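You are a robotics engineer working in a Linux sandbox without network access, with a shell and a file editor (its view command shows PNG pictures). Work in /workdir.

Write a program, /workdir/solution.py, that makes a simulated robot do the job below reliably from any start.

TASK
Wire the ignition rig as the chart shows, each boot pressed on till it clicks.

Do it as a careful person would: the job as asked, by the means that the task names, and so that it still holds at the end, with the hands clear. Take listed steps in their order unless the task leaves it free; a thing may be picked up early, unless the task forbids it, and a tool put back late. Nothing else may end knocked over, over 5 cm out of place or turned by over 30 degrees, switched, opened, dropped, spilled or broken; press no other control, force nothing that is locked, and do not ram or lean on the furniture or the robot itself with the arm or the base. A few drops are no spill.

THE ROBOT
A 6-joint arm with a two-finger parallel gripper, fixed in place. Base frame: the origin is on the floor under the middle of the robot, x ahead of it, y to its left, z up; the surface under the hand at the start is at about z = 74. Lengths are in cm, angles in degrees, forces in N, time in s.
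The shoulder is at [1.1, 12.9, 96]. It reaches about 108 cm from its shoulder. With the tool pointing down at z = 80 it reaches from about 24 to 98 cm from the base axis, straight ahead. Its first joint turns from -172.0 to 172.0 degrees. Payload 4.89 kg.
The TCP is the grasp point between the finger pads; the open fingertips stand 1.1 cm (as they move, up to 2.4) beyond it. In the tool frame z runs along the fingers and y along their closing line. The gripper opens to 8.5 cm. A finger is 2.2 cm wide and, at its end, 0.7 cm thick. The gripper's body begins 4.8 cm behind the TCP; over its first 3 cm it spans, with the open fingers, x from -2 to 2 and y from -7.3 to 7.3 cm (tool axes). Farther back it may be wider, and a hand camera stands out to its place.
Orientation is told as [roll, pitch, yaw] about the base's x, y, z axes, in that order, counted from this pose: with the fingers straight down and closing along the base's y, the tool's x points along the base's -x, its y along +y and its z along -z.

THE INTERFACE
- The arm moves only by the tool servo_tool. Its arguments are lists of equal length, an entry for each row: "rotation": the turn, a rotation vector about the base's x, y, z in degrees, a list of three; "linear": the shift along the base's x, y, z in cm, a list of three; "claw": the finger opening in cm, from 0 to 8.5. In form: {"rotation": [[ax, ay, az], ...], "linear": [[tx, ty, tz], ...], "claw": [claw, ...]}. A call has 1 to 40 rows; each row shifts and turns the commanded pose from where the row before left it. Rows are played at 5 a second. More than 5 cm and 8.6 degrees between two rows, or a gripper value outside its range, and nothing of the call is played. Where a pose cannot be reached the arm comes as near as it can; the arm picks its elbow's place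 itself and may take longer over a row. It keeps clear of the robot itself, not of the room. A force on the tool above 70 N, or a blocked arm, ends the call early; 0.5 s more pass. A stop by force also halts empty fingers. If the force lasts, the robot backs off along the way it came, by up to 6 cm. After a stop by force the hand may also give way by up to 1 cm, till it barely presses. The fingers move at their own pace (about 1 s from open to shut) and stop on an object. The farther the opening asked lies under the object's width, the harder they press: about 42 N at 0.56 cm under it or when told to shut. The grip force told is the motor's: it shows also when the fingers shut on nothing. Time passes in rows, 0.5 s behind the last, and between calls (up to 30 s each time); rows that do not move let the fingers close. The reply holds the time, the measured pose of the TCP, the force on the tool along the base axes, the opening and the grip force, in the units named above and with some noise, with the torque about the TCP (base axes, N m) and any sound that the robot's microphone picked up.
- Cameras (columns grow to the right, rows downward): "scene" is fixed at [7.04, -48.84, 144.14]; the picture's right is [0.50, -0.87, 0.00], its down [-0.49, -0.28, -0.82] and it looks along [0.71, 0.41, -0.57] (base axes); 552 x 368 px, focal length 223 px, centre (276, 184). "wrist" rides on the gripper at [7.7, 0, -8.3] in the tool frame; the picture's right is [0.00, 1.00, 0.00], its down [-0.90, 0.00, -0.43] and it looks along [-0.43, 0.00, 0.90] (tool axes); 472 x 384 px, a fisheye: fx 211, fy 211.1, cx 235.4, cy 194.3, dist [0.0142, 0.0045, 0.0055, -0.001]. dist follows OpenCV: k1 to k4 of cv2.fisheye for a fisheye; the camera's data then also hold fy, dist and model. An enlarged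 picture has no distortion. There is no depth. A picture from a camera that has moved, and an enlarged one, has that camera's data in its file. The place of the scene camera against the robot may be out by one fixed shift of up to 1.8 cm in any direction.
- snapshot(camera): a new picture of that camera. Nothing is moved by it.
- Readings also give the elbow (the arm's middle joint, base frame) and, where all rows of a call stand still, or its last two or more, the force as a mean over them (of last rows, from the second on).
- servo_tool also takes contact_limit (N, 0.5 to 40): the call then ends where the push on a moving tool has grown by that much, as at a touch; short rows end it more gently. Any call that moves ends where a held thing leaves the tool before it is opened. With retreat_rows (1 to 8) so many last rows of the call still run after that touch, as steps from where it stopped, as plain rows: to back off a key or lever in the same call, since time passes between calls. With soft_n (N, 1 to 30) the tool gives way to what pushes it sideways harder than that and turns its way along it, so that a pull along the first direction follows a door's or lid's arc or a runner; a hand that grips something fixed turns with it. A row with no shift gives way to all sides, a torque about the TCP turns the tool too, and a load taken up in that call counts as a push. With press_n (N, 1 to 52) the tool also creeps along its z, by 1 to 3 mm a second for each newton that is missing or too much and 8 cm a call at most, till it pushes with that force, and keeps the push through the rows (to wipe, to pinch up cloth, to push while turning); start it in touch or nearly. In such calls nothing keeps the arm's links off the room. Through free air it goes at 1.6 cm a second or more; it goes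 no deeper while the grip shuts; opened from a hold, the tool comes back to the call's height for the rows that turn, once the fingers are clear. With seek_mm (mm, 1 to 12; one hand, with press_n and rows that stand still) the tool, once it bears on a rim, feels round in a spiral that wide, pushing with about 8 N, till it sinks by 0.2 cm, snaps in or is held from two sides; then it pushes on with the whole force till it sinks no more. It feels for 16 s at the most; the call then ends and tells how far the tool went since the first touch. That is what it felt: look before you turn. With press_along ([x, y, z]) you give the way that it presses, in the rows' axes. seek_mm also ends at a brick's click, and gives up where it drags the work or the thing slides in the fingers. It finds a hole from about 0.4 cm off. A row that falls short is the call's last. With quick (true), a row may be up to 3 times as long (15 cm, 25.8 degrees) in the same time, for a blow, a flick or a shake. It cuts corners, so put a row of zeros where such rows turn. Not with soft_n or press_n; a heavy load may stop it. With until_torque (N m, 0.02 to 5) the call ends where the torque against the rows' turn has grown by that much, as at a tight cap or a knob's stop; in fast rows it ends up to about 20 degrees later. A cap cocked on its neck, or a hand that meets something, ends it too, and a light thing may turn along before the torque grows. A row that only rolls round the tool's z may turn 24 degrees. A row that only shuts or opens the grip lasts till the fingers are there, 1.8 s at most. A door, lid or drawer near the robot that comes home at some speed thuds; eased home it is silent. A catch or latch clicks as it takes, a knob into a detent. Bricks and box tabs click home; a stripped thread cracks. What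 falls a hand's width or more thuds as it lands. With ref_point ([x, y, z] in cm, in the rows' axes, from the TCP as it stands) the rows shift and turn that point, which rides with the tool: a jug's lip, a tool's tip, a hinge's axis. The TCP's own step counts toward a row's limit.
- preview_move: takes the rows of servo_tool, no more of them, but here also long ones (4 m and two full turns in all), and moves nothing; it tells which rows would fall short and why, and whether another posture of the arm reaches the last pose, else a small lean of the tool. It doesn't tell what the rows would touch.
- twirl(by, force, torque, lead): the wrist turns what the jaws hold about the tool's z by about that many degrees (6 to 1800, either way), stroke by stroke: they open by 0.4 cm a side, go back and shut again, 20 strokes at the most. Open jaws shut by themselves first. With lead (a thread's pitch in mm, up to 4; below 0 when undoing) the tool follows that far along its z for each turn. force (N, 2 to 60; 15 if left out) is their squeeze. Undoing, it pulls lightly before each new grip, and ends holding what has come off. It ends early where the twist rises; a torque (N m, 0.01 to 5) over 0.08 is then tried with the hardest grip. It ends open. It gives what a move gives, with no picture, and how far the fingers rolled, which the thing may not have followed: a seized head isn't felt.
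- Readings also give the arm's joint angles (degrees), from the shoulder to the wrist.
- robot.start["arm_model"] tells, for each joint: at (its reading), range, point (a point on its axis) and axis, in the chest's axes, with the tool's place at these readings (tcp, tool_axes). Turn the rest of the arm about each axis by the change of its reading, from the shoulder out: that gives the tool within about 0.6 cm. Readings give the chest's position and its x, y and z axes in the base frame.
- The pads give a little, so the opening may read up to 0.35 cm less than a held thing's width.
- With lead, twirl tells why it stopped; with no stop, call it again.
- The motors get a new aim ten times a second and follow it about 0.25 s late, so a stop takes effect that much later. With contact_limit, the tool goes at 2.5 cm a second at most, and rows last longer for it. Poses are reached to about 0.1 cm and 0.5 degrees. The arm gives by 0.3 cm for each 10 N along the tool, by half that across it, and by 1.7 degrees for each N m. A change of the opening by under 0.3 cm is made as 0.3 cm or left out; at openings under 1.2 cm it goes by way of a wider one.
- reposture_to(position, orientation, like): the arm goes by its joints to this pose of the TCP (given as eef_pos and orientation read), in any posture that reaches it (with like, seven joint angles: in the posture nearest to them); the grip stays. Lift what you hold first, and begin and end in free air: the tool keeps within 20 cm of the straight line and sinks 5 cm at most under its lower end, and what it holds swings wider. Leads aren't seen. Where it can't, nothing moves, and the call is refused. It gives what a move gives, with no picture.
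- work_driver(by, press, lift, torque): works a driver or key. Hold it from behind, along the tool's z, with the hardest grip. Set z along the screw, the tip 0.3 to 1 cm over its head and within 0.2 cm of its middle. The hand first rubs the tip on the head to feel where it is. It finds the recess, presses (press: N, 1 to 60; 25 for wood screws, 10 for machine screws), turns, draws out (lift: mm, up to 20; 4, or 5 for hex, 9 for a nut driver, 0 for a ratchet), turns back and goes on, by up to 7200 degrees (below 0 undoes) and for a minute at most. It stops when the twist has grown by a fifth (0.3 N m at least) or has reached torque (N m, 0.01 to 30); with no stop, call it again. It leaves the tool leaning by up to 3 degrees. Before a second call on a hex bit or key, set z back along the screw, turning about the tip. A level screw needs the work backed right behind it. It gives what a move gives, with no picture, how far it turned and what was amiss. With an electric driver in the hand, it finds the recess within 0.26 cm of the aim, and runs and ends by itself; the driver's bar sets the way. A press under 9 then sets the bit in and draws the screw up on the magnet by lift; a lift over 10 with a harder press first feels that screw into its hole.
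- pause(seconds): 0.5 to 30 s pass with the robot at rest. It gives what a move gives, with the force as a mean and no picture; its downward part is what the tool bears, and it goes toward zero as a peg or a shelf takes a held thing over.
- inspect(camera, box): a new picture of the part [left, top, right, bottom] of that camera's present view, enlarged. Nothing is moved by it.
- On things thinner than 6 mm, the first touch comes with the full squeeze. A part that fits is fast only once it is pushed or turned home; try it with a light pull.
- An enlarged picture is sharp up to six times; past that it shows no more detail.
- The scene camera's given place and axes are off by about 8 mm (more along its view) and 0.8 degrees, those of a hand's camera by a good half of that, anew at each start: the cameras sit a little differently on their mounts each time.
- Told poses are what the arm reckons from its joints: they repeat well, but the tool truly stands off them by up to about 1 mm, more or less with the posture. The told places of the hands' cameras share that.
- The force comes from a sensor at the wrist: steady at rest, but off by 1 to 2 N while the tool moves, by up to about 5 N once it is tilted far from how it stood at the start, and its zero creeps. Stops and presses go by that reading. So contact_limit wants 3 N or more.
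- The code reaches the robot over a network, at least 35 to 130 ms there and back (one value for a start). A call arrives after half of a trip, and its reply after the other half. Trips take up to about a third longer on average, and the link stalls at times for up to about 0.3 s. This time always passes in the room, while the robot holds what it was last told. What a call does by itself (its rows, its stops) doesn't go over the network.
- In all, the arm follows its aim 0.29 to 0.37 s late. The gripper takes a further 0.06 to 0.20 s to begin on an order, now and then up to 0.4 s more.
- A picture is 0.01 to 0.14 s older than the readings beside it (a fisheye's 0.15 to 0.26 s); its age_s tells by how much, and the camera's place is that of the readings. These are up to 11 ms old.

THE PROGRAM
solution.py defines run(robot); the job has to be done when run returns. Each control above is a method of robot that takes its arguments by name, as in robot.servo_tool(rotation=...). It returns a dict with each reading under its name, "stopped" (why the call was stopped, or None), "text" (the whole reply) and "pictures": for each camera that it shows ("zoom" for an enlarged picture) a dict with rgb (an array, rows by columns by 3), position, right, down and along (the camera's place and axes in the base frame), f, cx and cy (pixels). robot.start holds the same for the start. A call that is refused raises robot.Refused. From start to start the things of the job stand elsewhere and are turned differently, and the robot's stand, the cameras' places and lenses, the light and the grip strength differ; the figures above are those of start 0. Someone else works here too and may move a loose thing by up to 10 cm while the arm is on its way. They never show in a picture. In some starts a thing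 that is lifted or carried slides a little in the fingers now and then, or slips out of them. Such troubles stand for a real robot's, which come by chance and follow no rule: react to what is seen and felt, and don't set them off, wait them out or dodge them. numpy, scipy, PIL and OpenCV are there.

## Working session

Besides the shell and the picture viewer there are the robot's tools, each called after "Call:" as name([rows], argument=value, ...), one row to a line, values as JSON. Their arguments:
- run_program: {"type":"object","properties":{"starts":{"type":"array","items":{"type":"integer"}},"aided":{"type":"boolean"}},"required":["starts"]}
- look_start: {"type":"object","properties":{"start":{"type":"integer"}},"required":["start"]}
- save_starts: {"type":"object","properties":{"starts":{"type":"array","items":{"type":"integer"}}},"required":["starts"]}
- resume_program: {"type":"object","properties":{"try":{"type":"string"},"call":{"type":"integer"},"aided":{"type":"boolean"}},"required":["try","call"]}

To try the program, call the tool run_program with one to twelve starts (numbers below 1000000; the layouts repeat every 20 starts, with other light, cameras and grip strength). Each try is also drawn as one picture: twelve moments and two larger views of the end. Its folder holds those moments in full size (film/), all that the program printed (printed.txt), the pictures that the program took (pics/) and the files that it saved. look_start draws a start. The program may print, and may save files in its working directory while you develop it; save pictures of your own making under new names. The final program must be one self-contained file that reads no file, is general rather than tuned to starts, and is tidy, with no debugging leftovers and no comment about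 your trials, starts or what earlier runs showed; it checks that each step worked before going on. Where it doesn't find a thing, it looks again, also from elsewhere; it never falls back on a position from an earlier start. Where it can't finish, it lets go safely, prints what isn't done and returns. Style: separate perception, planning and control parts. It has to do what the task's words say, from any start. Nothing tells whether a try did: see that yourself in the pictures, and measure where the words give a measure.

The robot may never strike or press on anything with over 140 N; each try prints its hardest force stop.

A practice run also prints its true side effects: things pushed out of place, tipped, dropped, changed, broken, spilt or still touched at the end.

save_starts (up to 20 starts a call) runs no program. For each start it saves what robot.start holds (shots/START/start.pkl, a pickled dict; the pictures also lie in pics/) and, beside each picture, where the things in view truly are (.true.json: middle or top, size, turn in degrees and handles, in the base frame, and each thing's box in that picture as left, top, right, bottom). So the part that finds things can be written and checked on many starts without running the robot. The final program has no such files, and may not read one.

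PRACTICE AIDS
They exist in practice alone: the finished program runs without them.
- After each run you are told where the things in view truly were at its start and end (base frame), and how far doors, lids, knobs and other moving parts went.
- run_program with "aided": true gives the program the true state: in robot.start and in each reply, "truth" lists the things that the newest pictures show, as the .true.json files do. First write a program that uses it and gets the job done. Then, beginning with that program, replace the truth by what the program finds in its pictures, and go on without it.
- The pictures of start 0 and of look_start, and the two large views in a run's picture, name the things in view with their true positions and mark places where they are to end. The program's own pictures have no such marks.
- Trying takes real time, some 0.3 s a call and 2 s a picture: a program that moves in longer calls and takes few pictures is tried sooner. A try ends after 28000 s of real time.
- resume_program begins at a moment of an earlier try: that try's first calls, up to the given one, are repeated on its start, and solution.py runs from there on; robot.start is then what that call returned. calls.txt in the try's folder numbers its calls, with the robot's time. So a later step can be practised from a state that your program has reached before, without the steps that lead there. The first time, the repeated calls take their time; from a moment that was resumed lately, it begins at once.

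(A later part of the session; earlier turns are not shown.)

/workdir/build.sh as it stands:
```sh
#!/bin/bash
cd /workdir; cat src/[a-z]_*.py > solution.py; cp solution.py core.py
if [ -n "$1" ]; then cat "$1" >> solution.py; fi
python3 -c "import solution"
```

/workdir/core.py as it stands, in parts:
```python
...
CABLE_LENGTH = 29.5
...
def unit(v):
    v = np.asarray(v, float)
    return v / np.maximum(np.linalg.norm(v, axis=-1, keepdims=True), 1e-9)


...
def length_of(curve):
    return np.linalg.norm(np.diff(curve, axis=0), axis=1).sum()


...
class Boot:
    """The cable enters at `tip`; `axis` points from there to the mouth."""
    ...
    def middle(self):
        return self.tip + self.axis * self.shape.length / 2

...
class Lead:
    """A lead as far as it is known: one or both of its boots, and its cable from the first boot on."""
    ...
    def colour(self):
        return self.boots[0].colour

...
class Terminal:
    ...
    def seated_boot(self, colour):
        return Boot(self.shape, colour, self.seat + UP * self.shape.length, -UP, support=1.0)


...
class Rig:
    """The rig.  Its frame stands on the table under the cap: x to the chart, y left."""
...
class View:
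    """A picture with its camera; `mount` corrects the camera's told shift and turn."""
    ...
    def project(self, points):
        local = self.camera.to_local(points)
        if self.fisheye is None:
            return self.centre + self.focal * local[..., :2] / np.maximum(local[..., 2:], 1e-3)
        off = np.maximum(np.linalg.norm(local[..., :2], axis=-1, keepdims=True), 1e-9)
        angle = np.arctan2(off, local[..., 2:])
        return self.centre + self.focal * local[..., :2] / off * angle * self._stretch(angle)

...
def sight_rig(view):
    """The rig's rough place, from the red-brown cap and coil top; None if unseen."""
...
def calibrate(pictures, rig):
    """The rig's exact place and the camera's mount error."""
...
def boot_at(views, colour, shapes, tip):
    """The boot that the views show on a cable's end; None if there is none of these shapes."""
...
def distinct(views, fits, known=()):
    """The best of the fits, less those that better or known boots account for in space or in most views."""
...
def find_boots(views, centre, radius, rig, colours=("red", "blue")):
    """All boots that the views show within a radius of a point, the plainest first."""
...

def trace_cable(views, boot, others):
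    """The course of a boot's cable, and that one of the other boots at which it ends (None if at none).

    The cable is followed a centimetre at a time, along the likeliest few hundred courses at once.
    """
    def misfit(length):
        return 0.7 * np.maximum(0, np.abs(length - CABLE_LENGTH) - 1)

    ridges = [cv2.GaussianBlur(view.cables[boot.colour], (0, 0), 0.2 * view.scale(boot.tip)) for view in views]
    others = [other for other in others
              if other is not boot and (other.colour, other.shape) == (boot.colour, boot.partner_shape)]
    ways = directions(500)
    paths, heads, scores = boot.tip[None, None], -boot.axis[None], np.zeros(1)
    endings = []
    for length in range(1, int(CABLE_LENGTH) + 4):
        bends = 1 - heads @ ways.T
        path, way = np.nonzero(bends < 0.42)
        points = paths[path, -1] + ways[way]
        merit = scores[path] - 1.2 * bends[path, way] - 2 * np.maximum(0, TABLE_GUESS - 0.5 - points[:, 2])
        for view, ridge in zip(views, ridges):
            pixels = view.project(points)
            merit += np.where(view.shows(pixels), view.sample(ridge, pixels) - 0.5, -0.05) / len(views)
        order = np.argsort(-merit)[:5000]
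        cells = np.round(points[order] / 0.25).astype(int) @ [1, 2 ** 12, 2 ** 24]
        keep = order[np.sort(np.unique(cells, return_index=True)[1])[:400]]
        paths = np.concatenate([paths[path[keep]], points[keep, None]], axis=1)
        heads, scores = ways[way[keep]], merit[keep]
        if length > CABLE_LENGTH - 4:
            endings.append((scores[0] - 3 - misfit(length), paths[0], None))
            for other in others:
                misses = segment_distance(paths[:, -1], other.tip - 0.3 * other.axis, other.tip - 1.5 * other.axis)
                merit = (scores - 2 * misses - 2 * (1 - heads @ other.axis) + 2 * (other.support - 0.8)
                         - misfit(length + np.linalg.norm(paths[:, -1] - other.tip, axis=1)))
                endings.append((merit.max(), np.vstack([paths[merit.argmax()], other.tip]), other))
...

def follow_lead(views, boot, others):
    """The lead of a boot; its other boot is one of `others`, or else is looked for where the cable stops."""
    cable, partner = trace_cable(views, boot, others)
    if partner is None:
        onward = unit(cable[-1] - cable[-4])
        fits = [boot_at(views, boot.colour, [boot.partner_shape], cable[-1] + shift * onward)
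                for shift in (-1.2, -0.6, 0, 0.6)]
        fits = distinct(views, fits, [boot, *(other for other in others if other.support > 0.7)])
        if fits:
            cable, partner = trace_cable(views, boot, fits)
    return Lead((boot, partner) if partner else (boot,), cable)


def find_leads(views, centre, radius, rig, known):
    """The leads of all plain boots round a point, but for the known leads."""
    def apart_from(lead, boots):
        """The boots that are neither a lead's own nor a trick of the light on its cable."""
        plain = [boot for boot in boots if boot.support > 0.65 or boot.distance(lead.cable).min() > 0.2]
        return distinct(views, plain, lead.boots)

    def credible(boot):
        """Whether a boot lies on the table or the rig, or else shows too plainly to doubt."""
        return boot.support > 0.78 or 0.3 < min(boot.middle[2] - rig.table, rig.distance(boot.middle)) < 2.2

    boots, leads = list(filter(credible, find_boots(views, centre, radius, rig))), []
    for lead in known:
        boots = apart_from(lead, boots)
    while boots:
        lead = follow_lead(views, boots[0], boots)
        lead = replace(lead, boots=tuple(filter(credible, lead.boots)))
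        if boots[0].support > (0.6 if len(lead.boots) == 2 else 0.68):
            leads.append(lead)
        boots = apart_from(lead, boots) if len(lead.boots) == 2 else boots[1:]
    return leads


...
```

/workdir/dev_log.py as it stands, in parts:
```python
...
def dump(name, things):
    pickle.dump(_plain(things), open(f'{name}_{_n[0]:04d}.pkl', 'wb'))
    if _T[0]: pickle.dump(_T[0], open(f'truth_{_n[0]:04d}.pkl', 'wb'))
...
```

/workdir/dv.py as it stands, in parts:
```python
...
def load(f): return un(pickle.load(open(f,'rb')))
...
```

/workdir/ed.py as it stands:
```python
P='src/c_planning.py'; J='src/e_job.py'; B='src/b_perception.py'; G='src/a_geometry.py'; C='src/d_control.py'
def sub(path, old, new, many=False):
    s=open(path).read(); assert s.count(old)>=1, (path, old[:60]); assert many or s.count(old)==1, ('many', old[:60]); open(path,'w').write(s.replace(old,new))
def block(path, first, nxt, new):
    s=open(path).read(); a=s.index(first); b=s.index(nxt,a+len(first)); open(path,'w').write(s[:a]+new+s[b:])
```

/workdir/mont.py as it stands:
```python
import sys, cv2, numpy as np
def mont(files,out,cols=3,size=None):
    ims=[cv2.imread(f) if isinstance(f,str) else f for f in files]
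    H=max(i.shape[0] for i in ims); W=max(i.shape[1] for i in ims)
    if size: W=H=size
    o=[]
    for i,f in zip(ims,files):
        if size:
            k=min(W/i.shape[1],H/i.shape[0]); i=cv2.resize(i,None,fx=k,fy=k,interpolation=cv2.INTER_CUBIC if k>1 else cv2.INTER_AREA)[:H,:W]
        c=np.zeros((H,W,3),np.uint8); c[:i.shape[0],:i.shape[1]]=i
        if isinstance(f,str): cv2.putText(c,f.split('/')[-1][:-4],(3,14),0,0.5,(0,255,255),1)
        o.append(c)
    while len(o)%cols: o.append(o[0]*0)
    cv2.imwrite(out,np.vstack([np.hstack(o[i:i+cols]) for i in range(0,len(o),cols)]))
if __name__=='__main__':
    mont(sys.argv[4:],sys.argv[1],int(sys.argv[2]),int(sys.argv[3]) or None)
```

```bash
cd /workdir && cat > replay.py <<'EOF'
import json, glob, pickle, os
from PIL import Image
from core import *
def pic(run, n):
    f = [g for g in glob.glob(f'{run}/pics/{n:03d}_*.json') if 'scene' not in g and 'true' not in g][0]
    d = json.load(open(f)); d['rgb'] = np.array(Image.open(f[:-5] + '.png').convert('RGB')); return d
def setup(run):
    cache = f'{run}/setup.pkl'
    if os.path.exists(cache):
        at, yaw, mount = pickle.load(open(cache, 'rb')); return Rig(at, yaw), mount
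    ns = sorted(int(os.path.basename(f)[:3]) for f in glob.glob(f'{run}/pics/*.png') if 'scene' not in f)
    rig = sight_rig(View(pic(run, ns[1]), np.zeros(6)))
    rig, mount = calibrate([pic(run, n) for n in ns[2:8]], rig)
    pickle.dump((rig.frame.at, rig.yaw, mount), open(cache, 'wb')); return rig, mount
def Bs(b): return f'<{b.colour[0]}{b.shape.name[0]} {b.middle.round(1)} {b.axis.round(2)} s{b.support:.2f}>'
def draw(views, cables, boots=(), out='m1.png', cols=3, size=450):
    from mont import mont
    ims = []
    for v in views:
        im = v.rgb[..., ::-1].copy()
        for k, c in enumerate(cables):
            for p in v.project(c): cv2.circle(im, tuple(np.clip(p, -1e4, 1e4).astype(int).tolist()), 1, [(0, 255, 255), (255, 255, 0), (255, 0, 255)][k % 3], -1)
        for b in boots:
            a, m = np.clip(v.project(np.array([b.tip, b.mouth])), -1e4, 1e4).astype(int).tolist(); cv2.line(im, a, m, (0, 255, 0), 1)
        ims.append(im)
    mont(ims, out, cols, size)
EOF
cat > t41.py <<'EOF'
from replay import *
run = 'runs/041_start127'
rig, mount = setup(run); print(rig.frame.at, rig.yaw)
T = rig.terminals
anchor = T['plug 2'].seated_boot('red')
known = (anchor, T['plug 1'].seated_boot('red'), T['rear left tower'].seated_boot('red'))
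allv, cabs, bs = [], [], []
for ns, end, r in (((190, 194, 197), anchor.tip + [5.3, 0, -1], 14), ((222, 225, 228, 231), anchor.tip, 0), ((234, 237, 241), np.array([64, -11, 83.]), 14)):
    views = [View(pic(run, n), mount) for n in ns]
    boots = find_boots(views, end, r, rig, ['red']) if r else []
    print([Bs(b) for b in boots])
    lead = follow_lead(views, anchor, distinct(views, boots, known))
    print('lead', [Bs(b) for b in lead.boots], lead.cable[-1].round(1), length_of(lead.cable).round(1))
    allv += views[:3]; cabs.append(lead.cable); bs += boots
draw(allv, cabs, bs)
EOF
python3 t41.py
```

```text
[ 61.73753921 -13.45094799  73.94568964] -0.007390052323124393
['<rl [73.8 -6.2 83.3] [ 0.01  0.05 -1.  ] s0.92>', '<rs [77.7 -6.3 80. ] [-0.18  0.05 -0.98] s0.79>']
lead ['<rl [73.7 -6.2 83.1] [-0. -0. -1.] s1.00>'] [72.4  7.1 74.6] 30.0
[]
lead ['<rl [73.7 -6.2 83.1] [-0. -0. -1.] s1.00>', '<rs [ 64.1 -11.1  82.7] [-0.03 -0.02 -1.  ] s0.97>'] [ 64.1 -11.1  84.2] 27.6
['<rl [73.8 -6.3 83.2] [ 0.01  0.03 -1.  ] s0.86>', '<rs [ 64.1 -11.1  82.6] [-0.02 -0.02 -1.  ] s0.83>', '<rs [76.4 -7.5 81.4] [-0.09  0.11 -0.99] s0.56>']
lead ['<rl [73.7 -6.2 83.1] [-0. -0. -1.] s1.00>', '<rs [ 64.1 -11.1  82.6] [-0.02 -0.02 -1.  ] s0.85>'] [ 64.1 -11.1  84.2] 27.8
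```

View /workdir/m1.png

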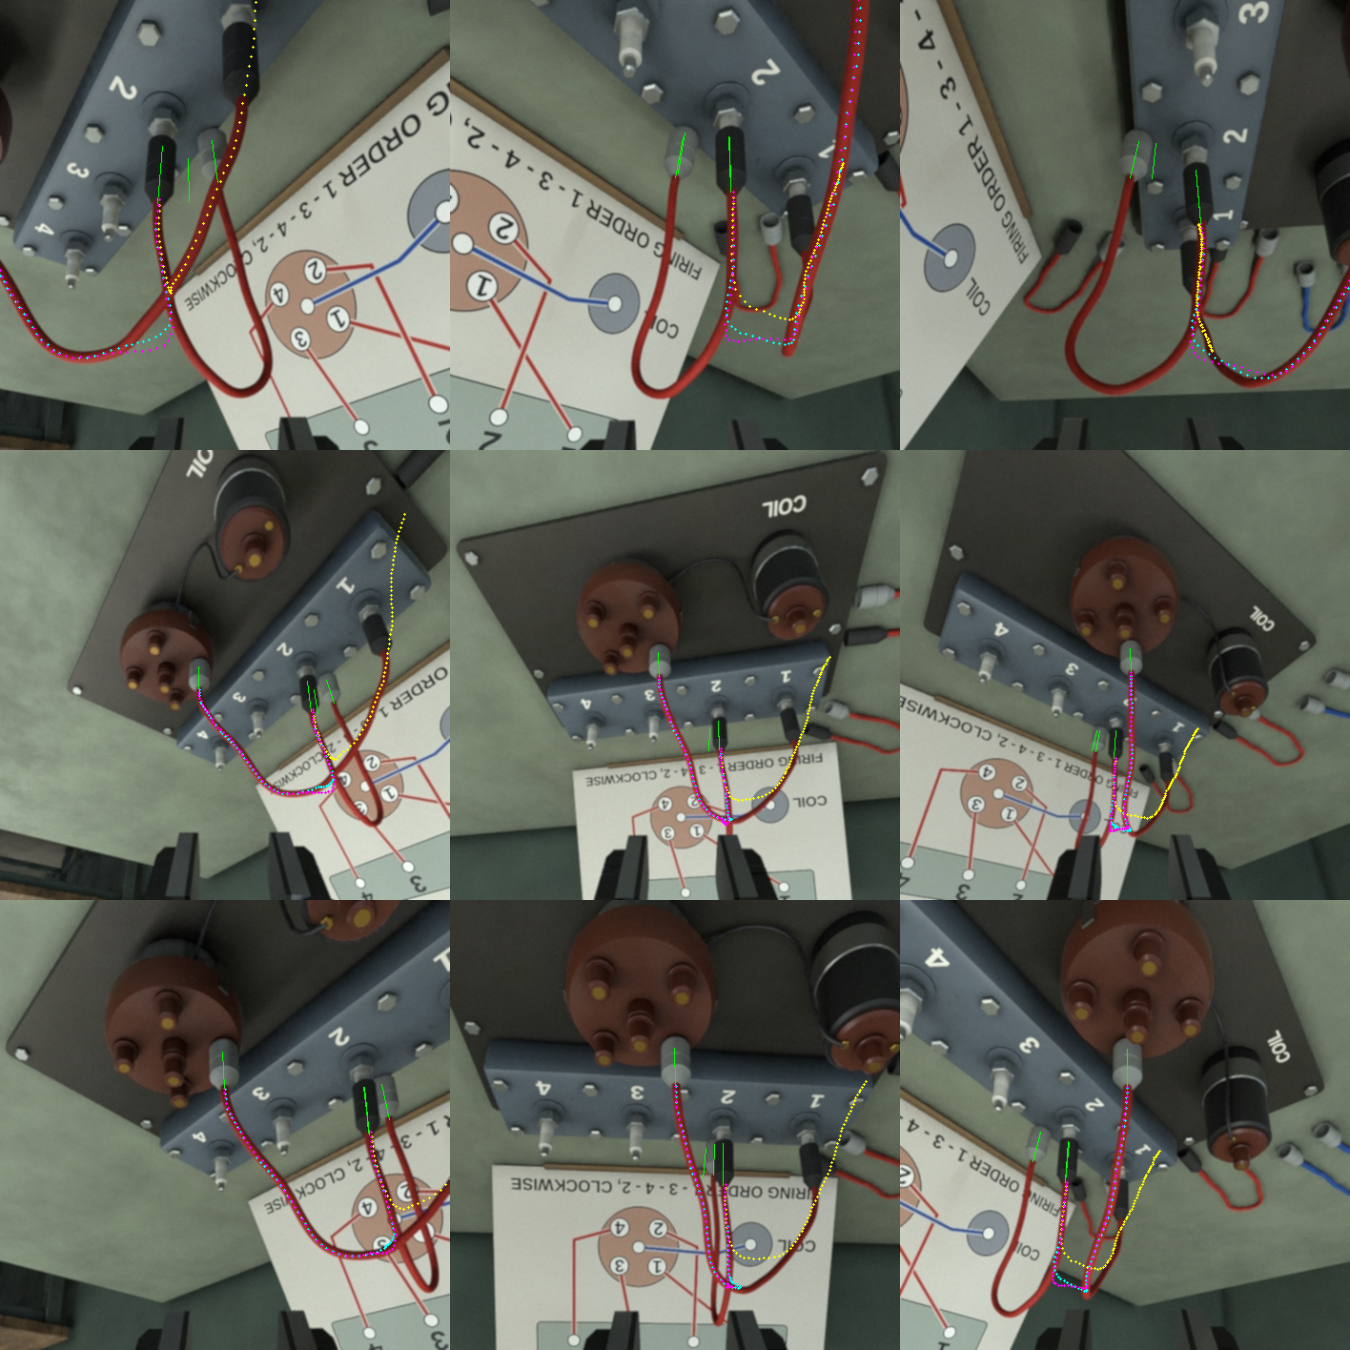

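```bash
cd /workdir && for k in find_leads find_free_end inspect truth boot_in_hand; do echo $k $(ls runs/*/${k}_*.pkl 2>/dev/null | wc -l); done; ls runs/*/find_free_end_*.pkl 2>/dev/null | cut -d/ -f2 | uniq -c | tr '\n' ' '; du -sh runs; sed -n 7,86p src/b_perception.py; sed -n '/^def distinct/,/^def find_boots/p' src/b_perception.py
```

```text
find_leads 207
find_free_end 129
inspect 180
truth 980
boot_in_hand 446
     10 021_start4       5 021_start5       7 022_start4      20 023_start4       3 025_start4       3 026_start1       4 026_start14       4 026_start3       5 026_start8       5 027_start1       5 027_start14       5 027_start2       5 027_start3       5 028_start23       5 028_start26       6 028_start29       5 028_start30       5 028_start38       5 028_start39       5 029_start31       6 029_start32       6 029_start33 1.9G	runs
class View:
    """A picture with its camera; `mount` corrects the camera's told shift and turn."""

    def __init__(self, picture, mount):
        self.picture = picture
        self.rgb = picture["rgb"]
        told = np.column_stack([picture[key] for key in ("right", "down", "along")])
        self.camera = Pose(picture["position"] + told @ mount[:3], told @ turn(mount[3:]))
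        self.centre = np.array([picture["cx"], picture["cy"]]) - 0.5
        self.focal = np.array([picture["f"], picture.get("fy", picture["f"])])
        self.fisheye = picture["dist"] if picture.get("model") == "fisheye" else None

    def _stretch(self, angle):
        return 1 + sum(k * angle ** (2 * n + 2) for n, k in enumerate(self.fisheye))

    def project(self, points):
        local = self.camera.to_local(points)
        if self.fisheye is None:
            return self.centre + self.focal * local[..., :2] / np.maximum(local[..., 2:], 1e-3)
        off = np.maximum(np.linalg.norm(local[..., :2], axis=-1, keepdims=True), 1e-9)
        angle = np.arctan2(off, local[..., 2:])
        return self.centre + self.focal * local[..., :2] / off * angle * self._stretch(angle)

    def rays(self, pixels):
        flat = (np.asarray(pixels, float) - self.centre) / self.focal
        off = np.maximum(np.linalg.norm(flat, axis=-1, keepdims=True), 1e-9)
        angle = np.arctan(off)
        if self.fisheye is not None:
            for _ in range(6):
                angle = off / self._stretch(angle)
        return np.concatenate([flat / off * np.sin(angle), np.cos(angle)], axis=-1) @ self.camera.axes.T

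    def scale(self, point):
        """Pixels to the cm at a point."""
        return self.focal[0] / max(self.camera.to_local(point)[2], 1.0)

    def shows(self, pixels, border=2):
        size = np.array(self.rgb.shape[1::-1])
        return np.all((pixels >= border) & (pixels <= size - 1 - border), axis=-1)

    def sample(self, image, pixels):
        """Values of one of this view's images at pixels; zero outside."""
        flat = np.clip(pixels.reshape(-1, 2), -9, 9999).astype(np.float32)
        rows = np.pad(flat, ((0, -len(flat) % 1024), (0, 0))).reshape(-1, 1024, 2)
        values = cv2.remap(image, rows, None, cv2.INTER_LINEAR)
        return values.reshape(-1, *image.shape[2:])[:len(flat)].reshape(pixels.shape[:-1] + image.shape[2:])

    @cached_property
    def smooth(self):
        return cv2.GaussianBlur(self.rgb.astype(np.float32), (0, 0), 0.8) + 4

    @cached_property
    def tones(self):
        """The picture on a scale on which dark edges count nearly as much as bright ones."""
        return np.sqrt(self.smooth) * 8

    @cached_property
    def yellow(self):
        return self.smooth[..., 1] - self.smooth[..., 2]

    @cached_property
    def tints(self):
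        """How red and how blue each pixel is, whatever its brightness."""
        red, green, blue = np.moveaxis(np.log(self.smooth), -1, 0)
        return {"red": red - green, "blue": blue - red}

    @cached_property
    def cables(self):
        """For each cable colour, how surely each pixel shows such a cable (0 to 1)."""
        red, green, blue = np.moveaxis(self.smooth, -1, 0)
        return {"red": np.clip((self.tints["red"] - 0.55) / 0.3, 0, 1) * np.clip((red - green - 15) / 20, 0, 1),
                "blue": np.clip((self.tints["blue"] - 0.4) / 0.3, 0, 1) * np.clip((blue - red - 10) / 15, 0, 1)}

    @cached_property
    def shades(self):
        """For each cable colour in the view, each pixel's brightness against that of such cable."""
        return {colour: self.smooth.mean(axis=-1) / np.median(self.smooth[mask > 0.9].max(axis=1))
                for colour, mask in self.cables.items() if mask.max() > 0.9}


def distinct(views, fits, known=()):
    """The best of the fits, less those that better or known boots account for in space or in most views."""
    boots = []
    for boot in sorted(filter(None, fits), key=lambda fit: -fit.support):
        sights = unit([view.camera.at - boot.middle for view in views])
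        lines = boot.middle + sights[:, None] * np.arange(-9, 9.1, 0.3)[:, None]
        gaps = reduce(np.minimum, (other.distance(lines) for other in (*known, *boots)), np.ones(lines.shape[:2]))
        hidden = np.mean(gaps.min(axis=1) < 0.1) > 0.5 and boot.support < 0.75
        if gaps[0, lines.shape[1] // 2] > 0.2 and not hidden:
            boots.append(boot)
    return boots


def find_boots(views, centre, radius, rig, colours=("red", "blue")):
```

```bash
cd /workdir && grep -l "find_free_end" *.py | grep -v -e final -e solution -e core; cat dv.py | head -40
```

```text
dev_log.py
dev_tmp.py
ev.py
sim2.py
tn.py
import pickle, numpy as np, cv2, sys, glob
from core import *
from mont import mont
np.set_printoptions(precision=2,suppress=True,linewidth=160)
COL=[(0,255,0),(0,255,255),(255,255,0),(255,0,255),(255,255,255),(0,128,255)]
def un(x):
    if isinstance(x,list): return [un(y) for y in x]
    if isinstance(x,tuple) and x and isinstance(x[0],str):
        if x[0]=='view': return View(x[1],x[2])
        if x[0]=='boot': return Boot(SHORT if x[1]=='short' else LONG,*x[2:])
        if x[0]=='lead': return Lead(tuple(un(x[1])),x[2])
        if x[0]=='pose': return Pose(*x[1:])
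        if x[0]=='rig': return Rig(*x[1:])
    return x
def load(f): return un(pickle.load(open(f,'rb')))
def draw_boot(im,v,b,col=(0,255,0),r=14):
    rows=outline(b,v.camera.at); P,_=outline_points(b,v.camera.at,rows)
    for p in v.project(P): cv2.circle(im,tuple(np.round(np.clip(p,-999,999)*16).astype(int)),r,col,-1,cv2.LINE_AA,4)
def bgr(v,g=0.75): return (255*(v.rgb[...,::-1]/255.)**g).astype(np.uint8).copy()
def tag(im,t): cv2.putText(im,t,(3,16),0,0.6,(0,255,255),2); return im
def pics(f,redo=False):
    d=load(f); t=f.split('start')[-1][:-4]; t=t.split('/')[0]+'/'+t[-4:]
    if 'in_hand' in f:
        v,tool,e,r=d
        if redo: r=boot_in_hand(v,tool,e)
        im=bgr(v); draw_boot(im,v,r.to_world(tool),r=22); return [tag(im,f'{t} {r.support:.2f}')]
    vs,ls=d[0],d[-1]; out=[]
    if redo: ls=find_leads(*d[:5])
    for v in vs:
        im=bgr(v)
        for n,l in enumerate(ls):
            for b in l.boots: draw_boot(im,v,b,COL[n%6])
            for q in v.project(l.cable[::2]): cv2.circle(im,tuple(np.clip(q,-999,999).astype(int)),2,COL[n%6],-1)
        out.append(tag(im,t+' '+' '.join('/'.join(f'{b.support:.2f}'[2:] for b in l.boots) for l in ls if 'leads' in f)))
    return out
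if __name__=='__main__':
    redo='-r' in sys.argv; a=[x for x in sys.argv[1:] if x!='-r']
    mont([im for f in a[2:] for im in pics(f,redo)],'v/a.png',int(a[0]),int(a[1]) or None)
```

```bash
cd /workdir && cp core.py core_v4.py && cat > e_tr.py <<'EOF'
from ed import *
sub(B, '''def trace_cable(views, boot, others):
    """The course of a boot's cable, and that one of the other boots at which it ends (None if at none).

    The cable is followed a centimetre at a time, along the likeliest few hundred courses at once.
    """
    def misfit(length):
        return 0.7 * np.maximum(0, np.abs(length - CABLE_LENGTH) - 1)

''', '''def thinned(points, order, size, most):
    """The indices in `order`, but for those whose cube of this size already holds `most` of the earlier points."""
    cubes = np.round(points[order] / size).astype(int) @ [1, 2 ** 12, 2 ** 24]
    by_cube = np.argsort(cubes, kind="stable")
    earlier = np.arange(len(order)) - np.searchsorted(cubes[by_cube], cubes[by_cube])
    return order[np.sort(by_cube[earlier < most])]


def trace_cable(views, boot, others, known):
    """The course of a boot's cable, and that one of the other boots at which it ends (None if at none).

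    The cable is followed a centimetre at a time, along the likeliest few hundred courses at once.
    These are kept spread out, and shun the cables of the known leads.
    """
    def misfit(length):
        return 0.7 * np.maximum(0, np.abs(length - CABLE_LENGTH) - 1)

    foreign = cKDTree(np.concatenate([np.zeros((0, 3))] + [lead.cable for lead in known]))
''')
sub(B, '''        order = np.argsort(-merit)[:5000]
        cells = np.round(points[order] / 0.25).astype(int) @ [1, 2 ** 12, 2 ** 24]
        keep = order[np.sort(np.unique(cells, return_index=True)[1])[:400]]
''', '''        merit -= FOREIGN * np.isfinite(foreign.query(points, distance_upper_bound=0.7)[0])
        keep = thinned(points, thinned(points, np.argsort(-merit), 0.25, 1), CUBE, MOST)[:BEAM]
''')
block(B, "def follow_lead(", "def find_leads(", '''def follow_lead(views, boot, others, known):
    """The lead of a boot; its other boot is one of `others`, or else is looked for where the cable stops.

    It shares nothing with the known leads.
    """
    spoken_for = [boot, *(end for lead in known for end in lead.boots)]
    cable, partner = trace_cable(views, boot, distinct(views, others, spoken_for) if known else others, known)
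    if partner is None:
        onward = unit(cable[-1] - cable[-4])
        fits = [boot_at(views, boot.colour, [boot.partner_shape], cable[-1] + shift * onward)
                for shift in (-1.2, -0.6, 0, 0.6)]
        fits = distinct(views, fits, spoken_for + [other for other in others if other.support > 0.7])
        if fits:
            cable, partner = trace_cable(views, boot, fits, known)
    return Lead((boot, partner) if partner else (boot,), cable)


''')
sub(B, "distinct(views, others, spoken_for) if known else others", "others")
sub(B, "lead = follow_lead(views, boots[0], boots)", "lead = follow_lead(views, boots[0], boots, known)")
sub(B, "def thinned(", "FOREIGN, CUBE, MOST, BEAM = 0.5, 1.0, 8, 500\n\n\ndef thinned(")
EOF
PYTHONPATH=. python3 e_tr.py && ./build.sh && cat > t42.py <<'EOF'
from replay import *
import core, time
run = 'runs/041_start127'
rig, mount = setup(run); T = rig.terminals
anchor = T['plug 2'].seated_boot('red')
b1 = (T['plug 1'].seated_boot('red'), T['rear left tower'].seated_boot('red'))
views = [View(pic(run, n), mount) for n in (128, 131, 134, 137)]
lead1 = Lead(b1, trace_cable(views, b1[0], b1, [])[0])
sets = []
for ns, end, r in (((190, 194, 197), anchor.tip + [5.3, 0, -1], 14), ((222, 225, 228, 231), anchor.tip, 0), ((234, 237, 241), np.array([64, -11, 83.]), 14), ((245, 248, 251, 255), anchor.tip, 0), ((258, 261, 264), anchor.tip + [5.3, 0, -1], 14)):
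    views = [View(pic(run, n), mount) for n in ns]
    sets.append((views, distinct(views, find_boots(views, end, r, rig, ['red']) if r else [], (anchor, *b1))))
for par in ((0, 1.0, 99, 400), (0.5, 1.0, 99, 400), (0, 1.0, 8, 500), (0, 1.5, 8, 500), (0, 2, 20, 600), (0.5, 1.0, 8, 500), (0.5, 1.5, 12, 500)):
    core.FOREIGN, core.CUBE, core.MOST, core.BEAM = par; out = []; t = time.time()
    for views, boots in sets:
        lead = follow_lead(views, anchor, boots, [lead1])
        out.append(f'{len(lead.boots)}{lead.cable[-1].round(0)}')
    print(par, *out, round(time.time() - t, 1))
EOF
python3 t42.py
```

```text
(0, 1.0, 99, 400) 1[72.  7. 75.] 1[ 64. -11.  84.] 1[ 64. -11.  84.] 1[ 64. -11.  85.] 2[78. -6. 82.] 7.0
(0.5, 1.0, 99, 400) 2[78. -6. 82.] 2[78. -6. 82.] 1[86.  6. 81.] 2[78. -6. 82.] 2[78. -6. 82.] 13.5
(0, 1.0, 8, 500) 2[78. -6. 82.] 1[ 64. -11.  85.] 1[ 64. -11.  84.] 1[ 64. -11.  85.] 1[ 64. -11.  84.] 14.1
(0, 1.5, 8, 500) 2[78. -6. 82.] 1[ 64. -11.  84.] 1[ 64. -11.  84.] 1[ 64. -11.  84.] 2[78. -6. 82.] 12.9
(0, 2, 20, 600) 2[78. -6. 82.] 1[ 64. -11.  84.] 1[ 64. -11.  84.] 1[ 64. -11.  84.] 2[78. -6. 82.] 9.5
(0.5, 1.0, 8, 500) 2[78. -6. 82.] 2[78. -6. 82.] 2[77. -8. 83.] 2[78. -6. 82.] 2[78. -6. 82.] 13.8
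(0.5, 1.5, 12, 500) 2[78. -6. 82.] 2[78. -6. 82.] 2[77. -8. 83.] 2[78. -6. 82.] 2[78. -6. 82.] 17.6
```

```bash
cd /workdir && cat > t43.py <<'EOF'
import sys, glob, pickle, time, numpy as np
import core as N, core_v4 as O
def un(M, x):
    if isinstance(x, list): return [un(M, y) for y in x]
    if isinstance(x, tuple) and x and isinstance(x[0], str):
        if x[0] == 'view': return M.View(x[1], x[2])
        if x[0] == 'boot': return M.Boot(M.SHORT if x[1] == 'short' else M.LONG, *x[2:])
        if x[0] == 'lead': return M.Lead(tuple(un(M, x[1])), x[2])
        if x[0] == 'rig': return M.Rig(*x[1:])
    return x
def same(a, b):
    if len(a.boots) != len(b.boots): return False
    if len(a.boots) == 1: return np.linalg.norm(a.boots[0].tip - b.boots[0].tip) < 0.5
    return all(min(np.linalg.norm(p.tip - q.tip) for q in b.boots) < 0.5 for p in a.boots)
def dev(a, b): return max(N.cKDTree(a).query(b)[0].max(), N.cKDTree(b).query(a)[0].max())
def S(l): return '{' + ' '.join(f'{b.colour[0]}{b.shape.name[0]}{b.middle.round(0)}{b.support:.2f}' for b in l.boots) + '}'
def free(f):
    d = pickle.load(open(f, 'rb')); res = []
    for M in (O, N):
        views, _, _, rig, leads = un(M, d)
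        lead = [l for l in leads if len(l.boots) == 1 or l.boots[1].support < 1][-1:] or leads[-1:]
        lead = lead[0]; known = [l for l in leads if l is not lead]; anchor = lead.boots[0]
        boots = M.distinct(views, M.find_boots(views, lead.cable[-1] - [0, 0, 1.5], 14, rig, [lead.colour]), (anchor, *[b for l in known for b in l.boots]))
        res.append(M.follow_lead(views, anchor, boots, *([known] if M is N else [])))
    o, n = res
    return f, len(o.boots), len(n.boots), same(o, n), dev(o.cable, n.cable), S(o) + ' -> ' + S(n)
def loose(f):
    d = pickle.load(open(f, 'rb'))
    o, n = (M.find_leads(*un(M, d)[:5]) for M in (O, N))
    lo, ln = [a for a in o if not any(same(a, b) for b in n)], [b for b in n if not any(same(a, b) for a in o)]
    dv = max([dev(a.cable, b.cable) for a in o for b in n if same(a, b) and len(a.boots) == 2], default=0)
    return f, sum(len(l.boots) == 2 for l in o), sum(len(l.boots) == 2 for l in n), not (lo or ln), dv, ' '.join(map(S, lo)) + ' -> ' + ' '.join(map(S, ln))
def insp(f):
    d = pickle.load(open(f, 'rb')); res = []
    for M in (O, N):
        views, _, _, rig, leads = un(M, d)
        full = [l for l in leads if len(l.boots) == 2]
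        res.append([M.trace_cable(views, l.boots[0], l.boots, *([[]] if M is N else [])) for l in full])
    o, n = res
    return f, sum(p is not None for _, p in o), sum(p is not None for _, p in n), [p is None for _, p in o] == [p is None for _, p in n], max([dev(a, b) for (a, p), (b, q) in zip(o, n) if p and q], default=0), ''
def safe(a):
    try: return globals()[a[0]](a[1])
    except Exception as e: return a[1], 0, 0, True, 0, 'ERR ' + repr(e)[:60]
if __name__ == '__main__':
    from multiprocessing import Pool
    kind, pat = sys.argv[1], {'free': 'find_free_end', 'loose': 'find_leads', 'insp': 'inspect'}[sys.argv[1]]
    fs = sorted(glob.glob(f'runs/*/{pat}_*.pkl'))[int(sys.argv[2]) if len(sys.argv) > 2 else 0:]
    tot = np.zeros(4, int)
    for f, a, b, ok, dv, s in Pool(2).imap(safe, [(kind, f) for f in fs]):
        tot += [1, a, b, s.startswith('ERR')]
        if not ok or dv > 1.5: print(f[5:-4].replace(pat, ''), a, b, round(dv, 1), s if not ok else '', flush=True)
    print(kind, 'files, old pairs, new pairs, errors', tot)
EOF
export OMP_NUM_THREADS=1 OPENBLAS_NUM_THREADS=1; (time python3 t43.py free; time python3 t43.py loose) 2>&1 | cut -c1-330
```

```text
Still running in the background as job /tmp/bash_jobs.1000/b7b96ed0c522 (pid 2399).
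```

```bash
cat /tmp/bash_jobs.1000/b7b96ed0c522/stdout; ps aux --sort=-%cpu | head -4 | cut -c1-150
```

```text
USER       PID %CPU %MEM    VSZ   RSS TTY      STAT START   TIME COMMAND
```

```bash
cat /tmp/bash_jobs.1000/b7b96ed0c522/stdout; ps aux --sort=-%cpu | head -3 | cut -c1-220; top -bn1 | head -12
```

```text
USER       PID %CPU %MEM    VSZ   RSS TTY      STAT START   TIME COMMAND
top - 04:36:19 up  1:46,  0 users,  load average: 2.01, 2.02, 2.00
Tasks: 87 total, 3 running, 84 sleep, 0 d-sleep, 0 stopped, 0 zombie
%Cpu(s): 97.6 us,  2.4 sy,  0.0 ni,  0.0 id,  0.0 wa,  0.0 hi,  0.0 si,  0.0 st 
MiB Mem :   3984.7 total,   3436.9 free,    516.2 used,    257.3 buff/cache     
MiB Swap:      0.0 total,      0.0 free,      0.0 used.   3468.5 avail Mem 

  PID USER      PR  NI    VIRT    RES    SHR S  %CPU  %MEM     TIME+ COMMAND
 2405 agent     20   0  511096 124272  22432 R  97.0   3.0  30:31.52 python3.13
 2406 agent     20   0  509452 122628  22432 R  97.0   3.0  31:26.64 python3.13
    1 root      10 -10   64856  12896   9968 S   0.0   0.3   0:25.31 process_a+
    2 root      20   0       0      0      0 S   0.0   0.0   0:00.00 kthreadd
    3 root      20   0       0      0      0 S   0.0   0.0   0:00.00 pool_work+
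```

```bash
cd /workdir; pkill -f "t43.py free"; sleep 1; pkill -f "t43.py loose"; sleep 2; cat /tmp/bash_jobs.1000/b7b96ed0c522/stdout | head -40; export OMP_NUM_THREADS=1 OPENBLAS_NUM_THREADS=1; pkill -f t43.py; python3 - <<'EOF'
import cProfile, pstats, glob, t43
f = sorted(glob.glob('runs/*/find_free_end_*.pkl'))[100]
p = cProfile.Profile(); p.enable(); print(t43.free(f)[:5]); p.disable()
pstats.Stats(p).sort_stats('cumtime').print_stats(14)
EOF
```

```text
Terminated                 python3 t43.py free

real	40m25.133s
user	0m0.508s
sys	0m0.135s
Terminated                 python3 t43.py loose

real	0m1.066s
user	0m0.354s
sys	0m0.152s
('runs/028_start30/find_free_end_0351.pkl', 2, 2, True, np.float64(0.0))
         325794216 function calls (324515098 primitive calls) in 418.378 seconds

   Ordered by: cumulative time
   List reduced from 390 to 14 due to restriction <14>

   ncalls  tottime  percall  cumtime  percall filename:lineno(function)
        1    0.001    0.001  419.060  419.060 /workdir/t43.py:17(free)
1282205/3421    0.575    0.000  405.169    0.118 {built-in method builtins.max}
        1    0.133    0.133  212.405  212.405 /workdir/core_v4.py:749(find_boots)
      243    0.006    0.000  209.969    0.864 /workdir/core_v4.py:722(boot_at)
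      229    0.021    0.000  206.361    0.901 /workdir/core_v4.py:707(best_fit)
      447    0.001    0.000  205.968    0.461 /workdir/core_v4.py:709(best_of)
     3521    0.032    0.000  205.949    0.058 /workdir/core_v4.py:710(<genexpr>)
     3074    4.809    0.002  205.917    0.067 /workdir/core_v4.py:648(fit_boot)
        1    0.116    0.116  204.921  204.921 /workdir/core.py:749(find_boots)
      243    0.006    0.000  203.077    0.836 /workdir/core.py:722(boot_at)
      229    0.017    0.000  199.572    0.871 /workdir/core.py:707(best_fit)
      447    0.001    0.000  199.200    0.446 /workdir/core.py:709(best_of)
     3521    0.031    0.000  199.190    0.057 /workdir/core.py:710(<genexpr>)
     3074    4.587    0.001  199.159    0.065 /workdir/core.py:648(fit_boot)
```

```bash
cd /workdir && cat > t44.py <<'EOF'
from t43 import *
def one(a):
    kind, f = a
    d = pickle.load(open(f, 'rb')); res = []
    for M in (O, N):
        u = un(M, d); views, leads = u[0], u[-1]
        if kind == 'free':
            lead = ([l for l in leads if len(l.boots) == 1 or l.boots[1].support < 1][-1:] or leads[-1:])[0]
            jobs = [(lead.boots[0], list(lead.boots[1:]), [l for l in leads if l is not lead])]
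        elif kind == 'loose':
            boots = [b for l in leads for b in l.boots]
            jobs = [(l.boots[0], boots, u[4]) for l in leads]
        else:
            jobs = [(l.boots[0], list(l.boots), []) for l in leads[-2:] if len(l.boots) == 2]
        out = []
        for boot, others, known in jobs:
            c, p = M.trace_cable(views, boot, others, *([known] if M is N else []))
            out.append((c, None if p is None else others.index(p)))
        res.append(out)
    return f, [(p, q, dev(a, b)) for (a, p), (b, q) in zip(*res)]
def safe(a):
    try: return one(a)
    except Exception as e: return a[1], None
if __name__ == '__main__':
    from multiprocessing import Pool
    for kind, pat in (('free', 'find_free_end'), ('loose', 'find_leads'), ('insp', 'inspect')):
        fs = sorted(glob.glob(f'runs/*/{pat}_*.pkl'))[::2 if kind == 'insp' else 1]; tot = np.zeros(4, int)
        with Pool(2) as pool:
            for f, r in pool.imap(safe, [(kind, f) for f in fs]):
                if r is None: tot[3] += 1; continue
                for k, (p, q, dv) in enumerate(r):
                    tot[:3] += [1, p is not None, q is not None]
                    if p != q or (p is not None and dv > 1.5): print(kind, f[5:-4].replace(pat, ''), k, p, q, round(dv, 1), flush=True)
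        print(kind, 'traces, old pairs, new pairs, errors', tot, flush=True)
EOF
export OMP_NUM_THREADS=1 OPENBLAS_NUM_THREADS=1; time python3 t44.py
```

```text
free traces, old pairs, new pairs, errors [129 129 129   0]
loose 026_start1/_0260 0 8 None 5.4
loose 026_start1/_0289 1 3 None 5.2
loose 026_start1/_0404 2 5 3 5.3
loose 026_start1/_0433 2 None 3 5.2
loose 026_start1/_0491 2 None 3 5.2
loose 026_start14/_0312 2 3 3 4.4
loose 026_start14/_0341 2 2 2 4.6
loose 026_start14/_0373 2 3 3 3.9
loose 026_start14/_0402 2 4 0 0.6
loose 026_start14/_0402 3 2 2 4.5
loose 026_start14/_0431 2 5 2 5.1
loose 026_start14/_0460 2 3 3 4.5
loose 028_start26/_0426 1 0 0 4.9
loose 028_start26/_0459 1 0 0 5.9
loose 028_start26/_0493 1 0 0 4.8
loose 029_start32/_0682 0 None 1 12.3
loose traces, old pairs, new pairs, errors [263 230 231  20]
insp traces, old pairs, new pairs, errors [161 158 158   0]
real	8m44.870s
user	14m29.291s
sys	0m8.911s
```

```bash
cd /workdir && cat > t45.py <<'EOF'
from t43 import *
import cv2
from mont import mont
ims = []
for f, k in (('028_start26/find_leads_0426', 1), ('026_start14/find_leads_0312', 2), ('026_start1/find_leads_0289', 1), ('026_start1/find_leads_0260', 0), ('029_start32/find_leads_0682', 0)):
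    d = pickle.load(open(f'runs/{f}.pkl', 'rb')); cs = []
    for M in (O, N):
        u = un(M, d); views, leads = u[0], u[-1]; boots = [b for l in leads for b in l.boots]
        cs.append(M.trace_cable(views, leads[k].boots[0], boots, *([u[4]] if M is N else []))[0])
    print(f, S(leads[k]))
    for v in views[:3]:
        im = v.rgb[..., ::-1].copy()
        for c, col in zip(cs, ((0, 255, 255), (255, 255, 0))):
            for p in v.project(c[::2] if col[0] else c[1::2]): cv2.circle(im, tuple(np.clip(p, -1e4, 1e4).astype(int).tolist()), 2, col, -1)
        ims.append(im)
mont(ims, 'm1.png', 3, 330)
EOF
python3 t45.py
```

```text
028_start26/find_leads_0426 {rs[ 90. -14.  75.]0.78}
026_start14/find_leads_0312 {rl[67. 10. 79.]0.54 rs[66. 13. 75.]0.64}
026_start1/find_leads_0289 {rs[76. 20. 75.]0.84 rl[74. 14. 78.]0.56}
026_start1/find_leads_0260 {rs[76. 20. 75.]0.84 rl[72. 18. 78.]0.58}
029_start32/find_leads_0682 {rl[81. 12. 75.]0.92}
```

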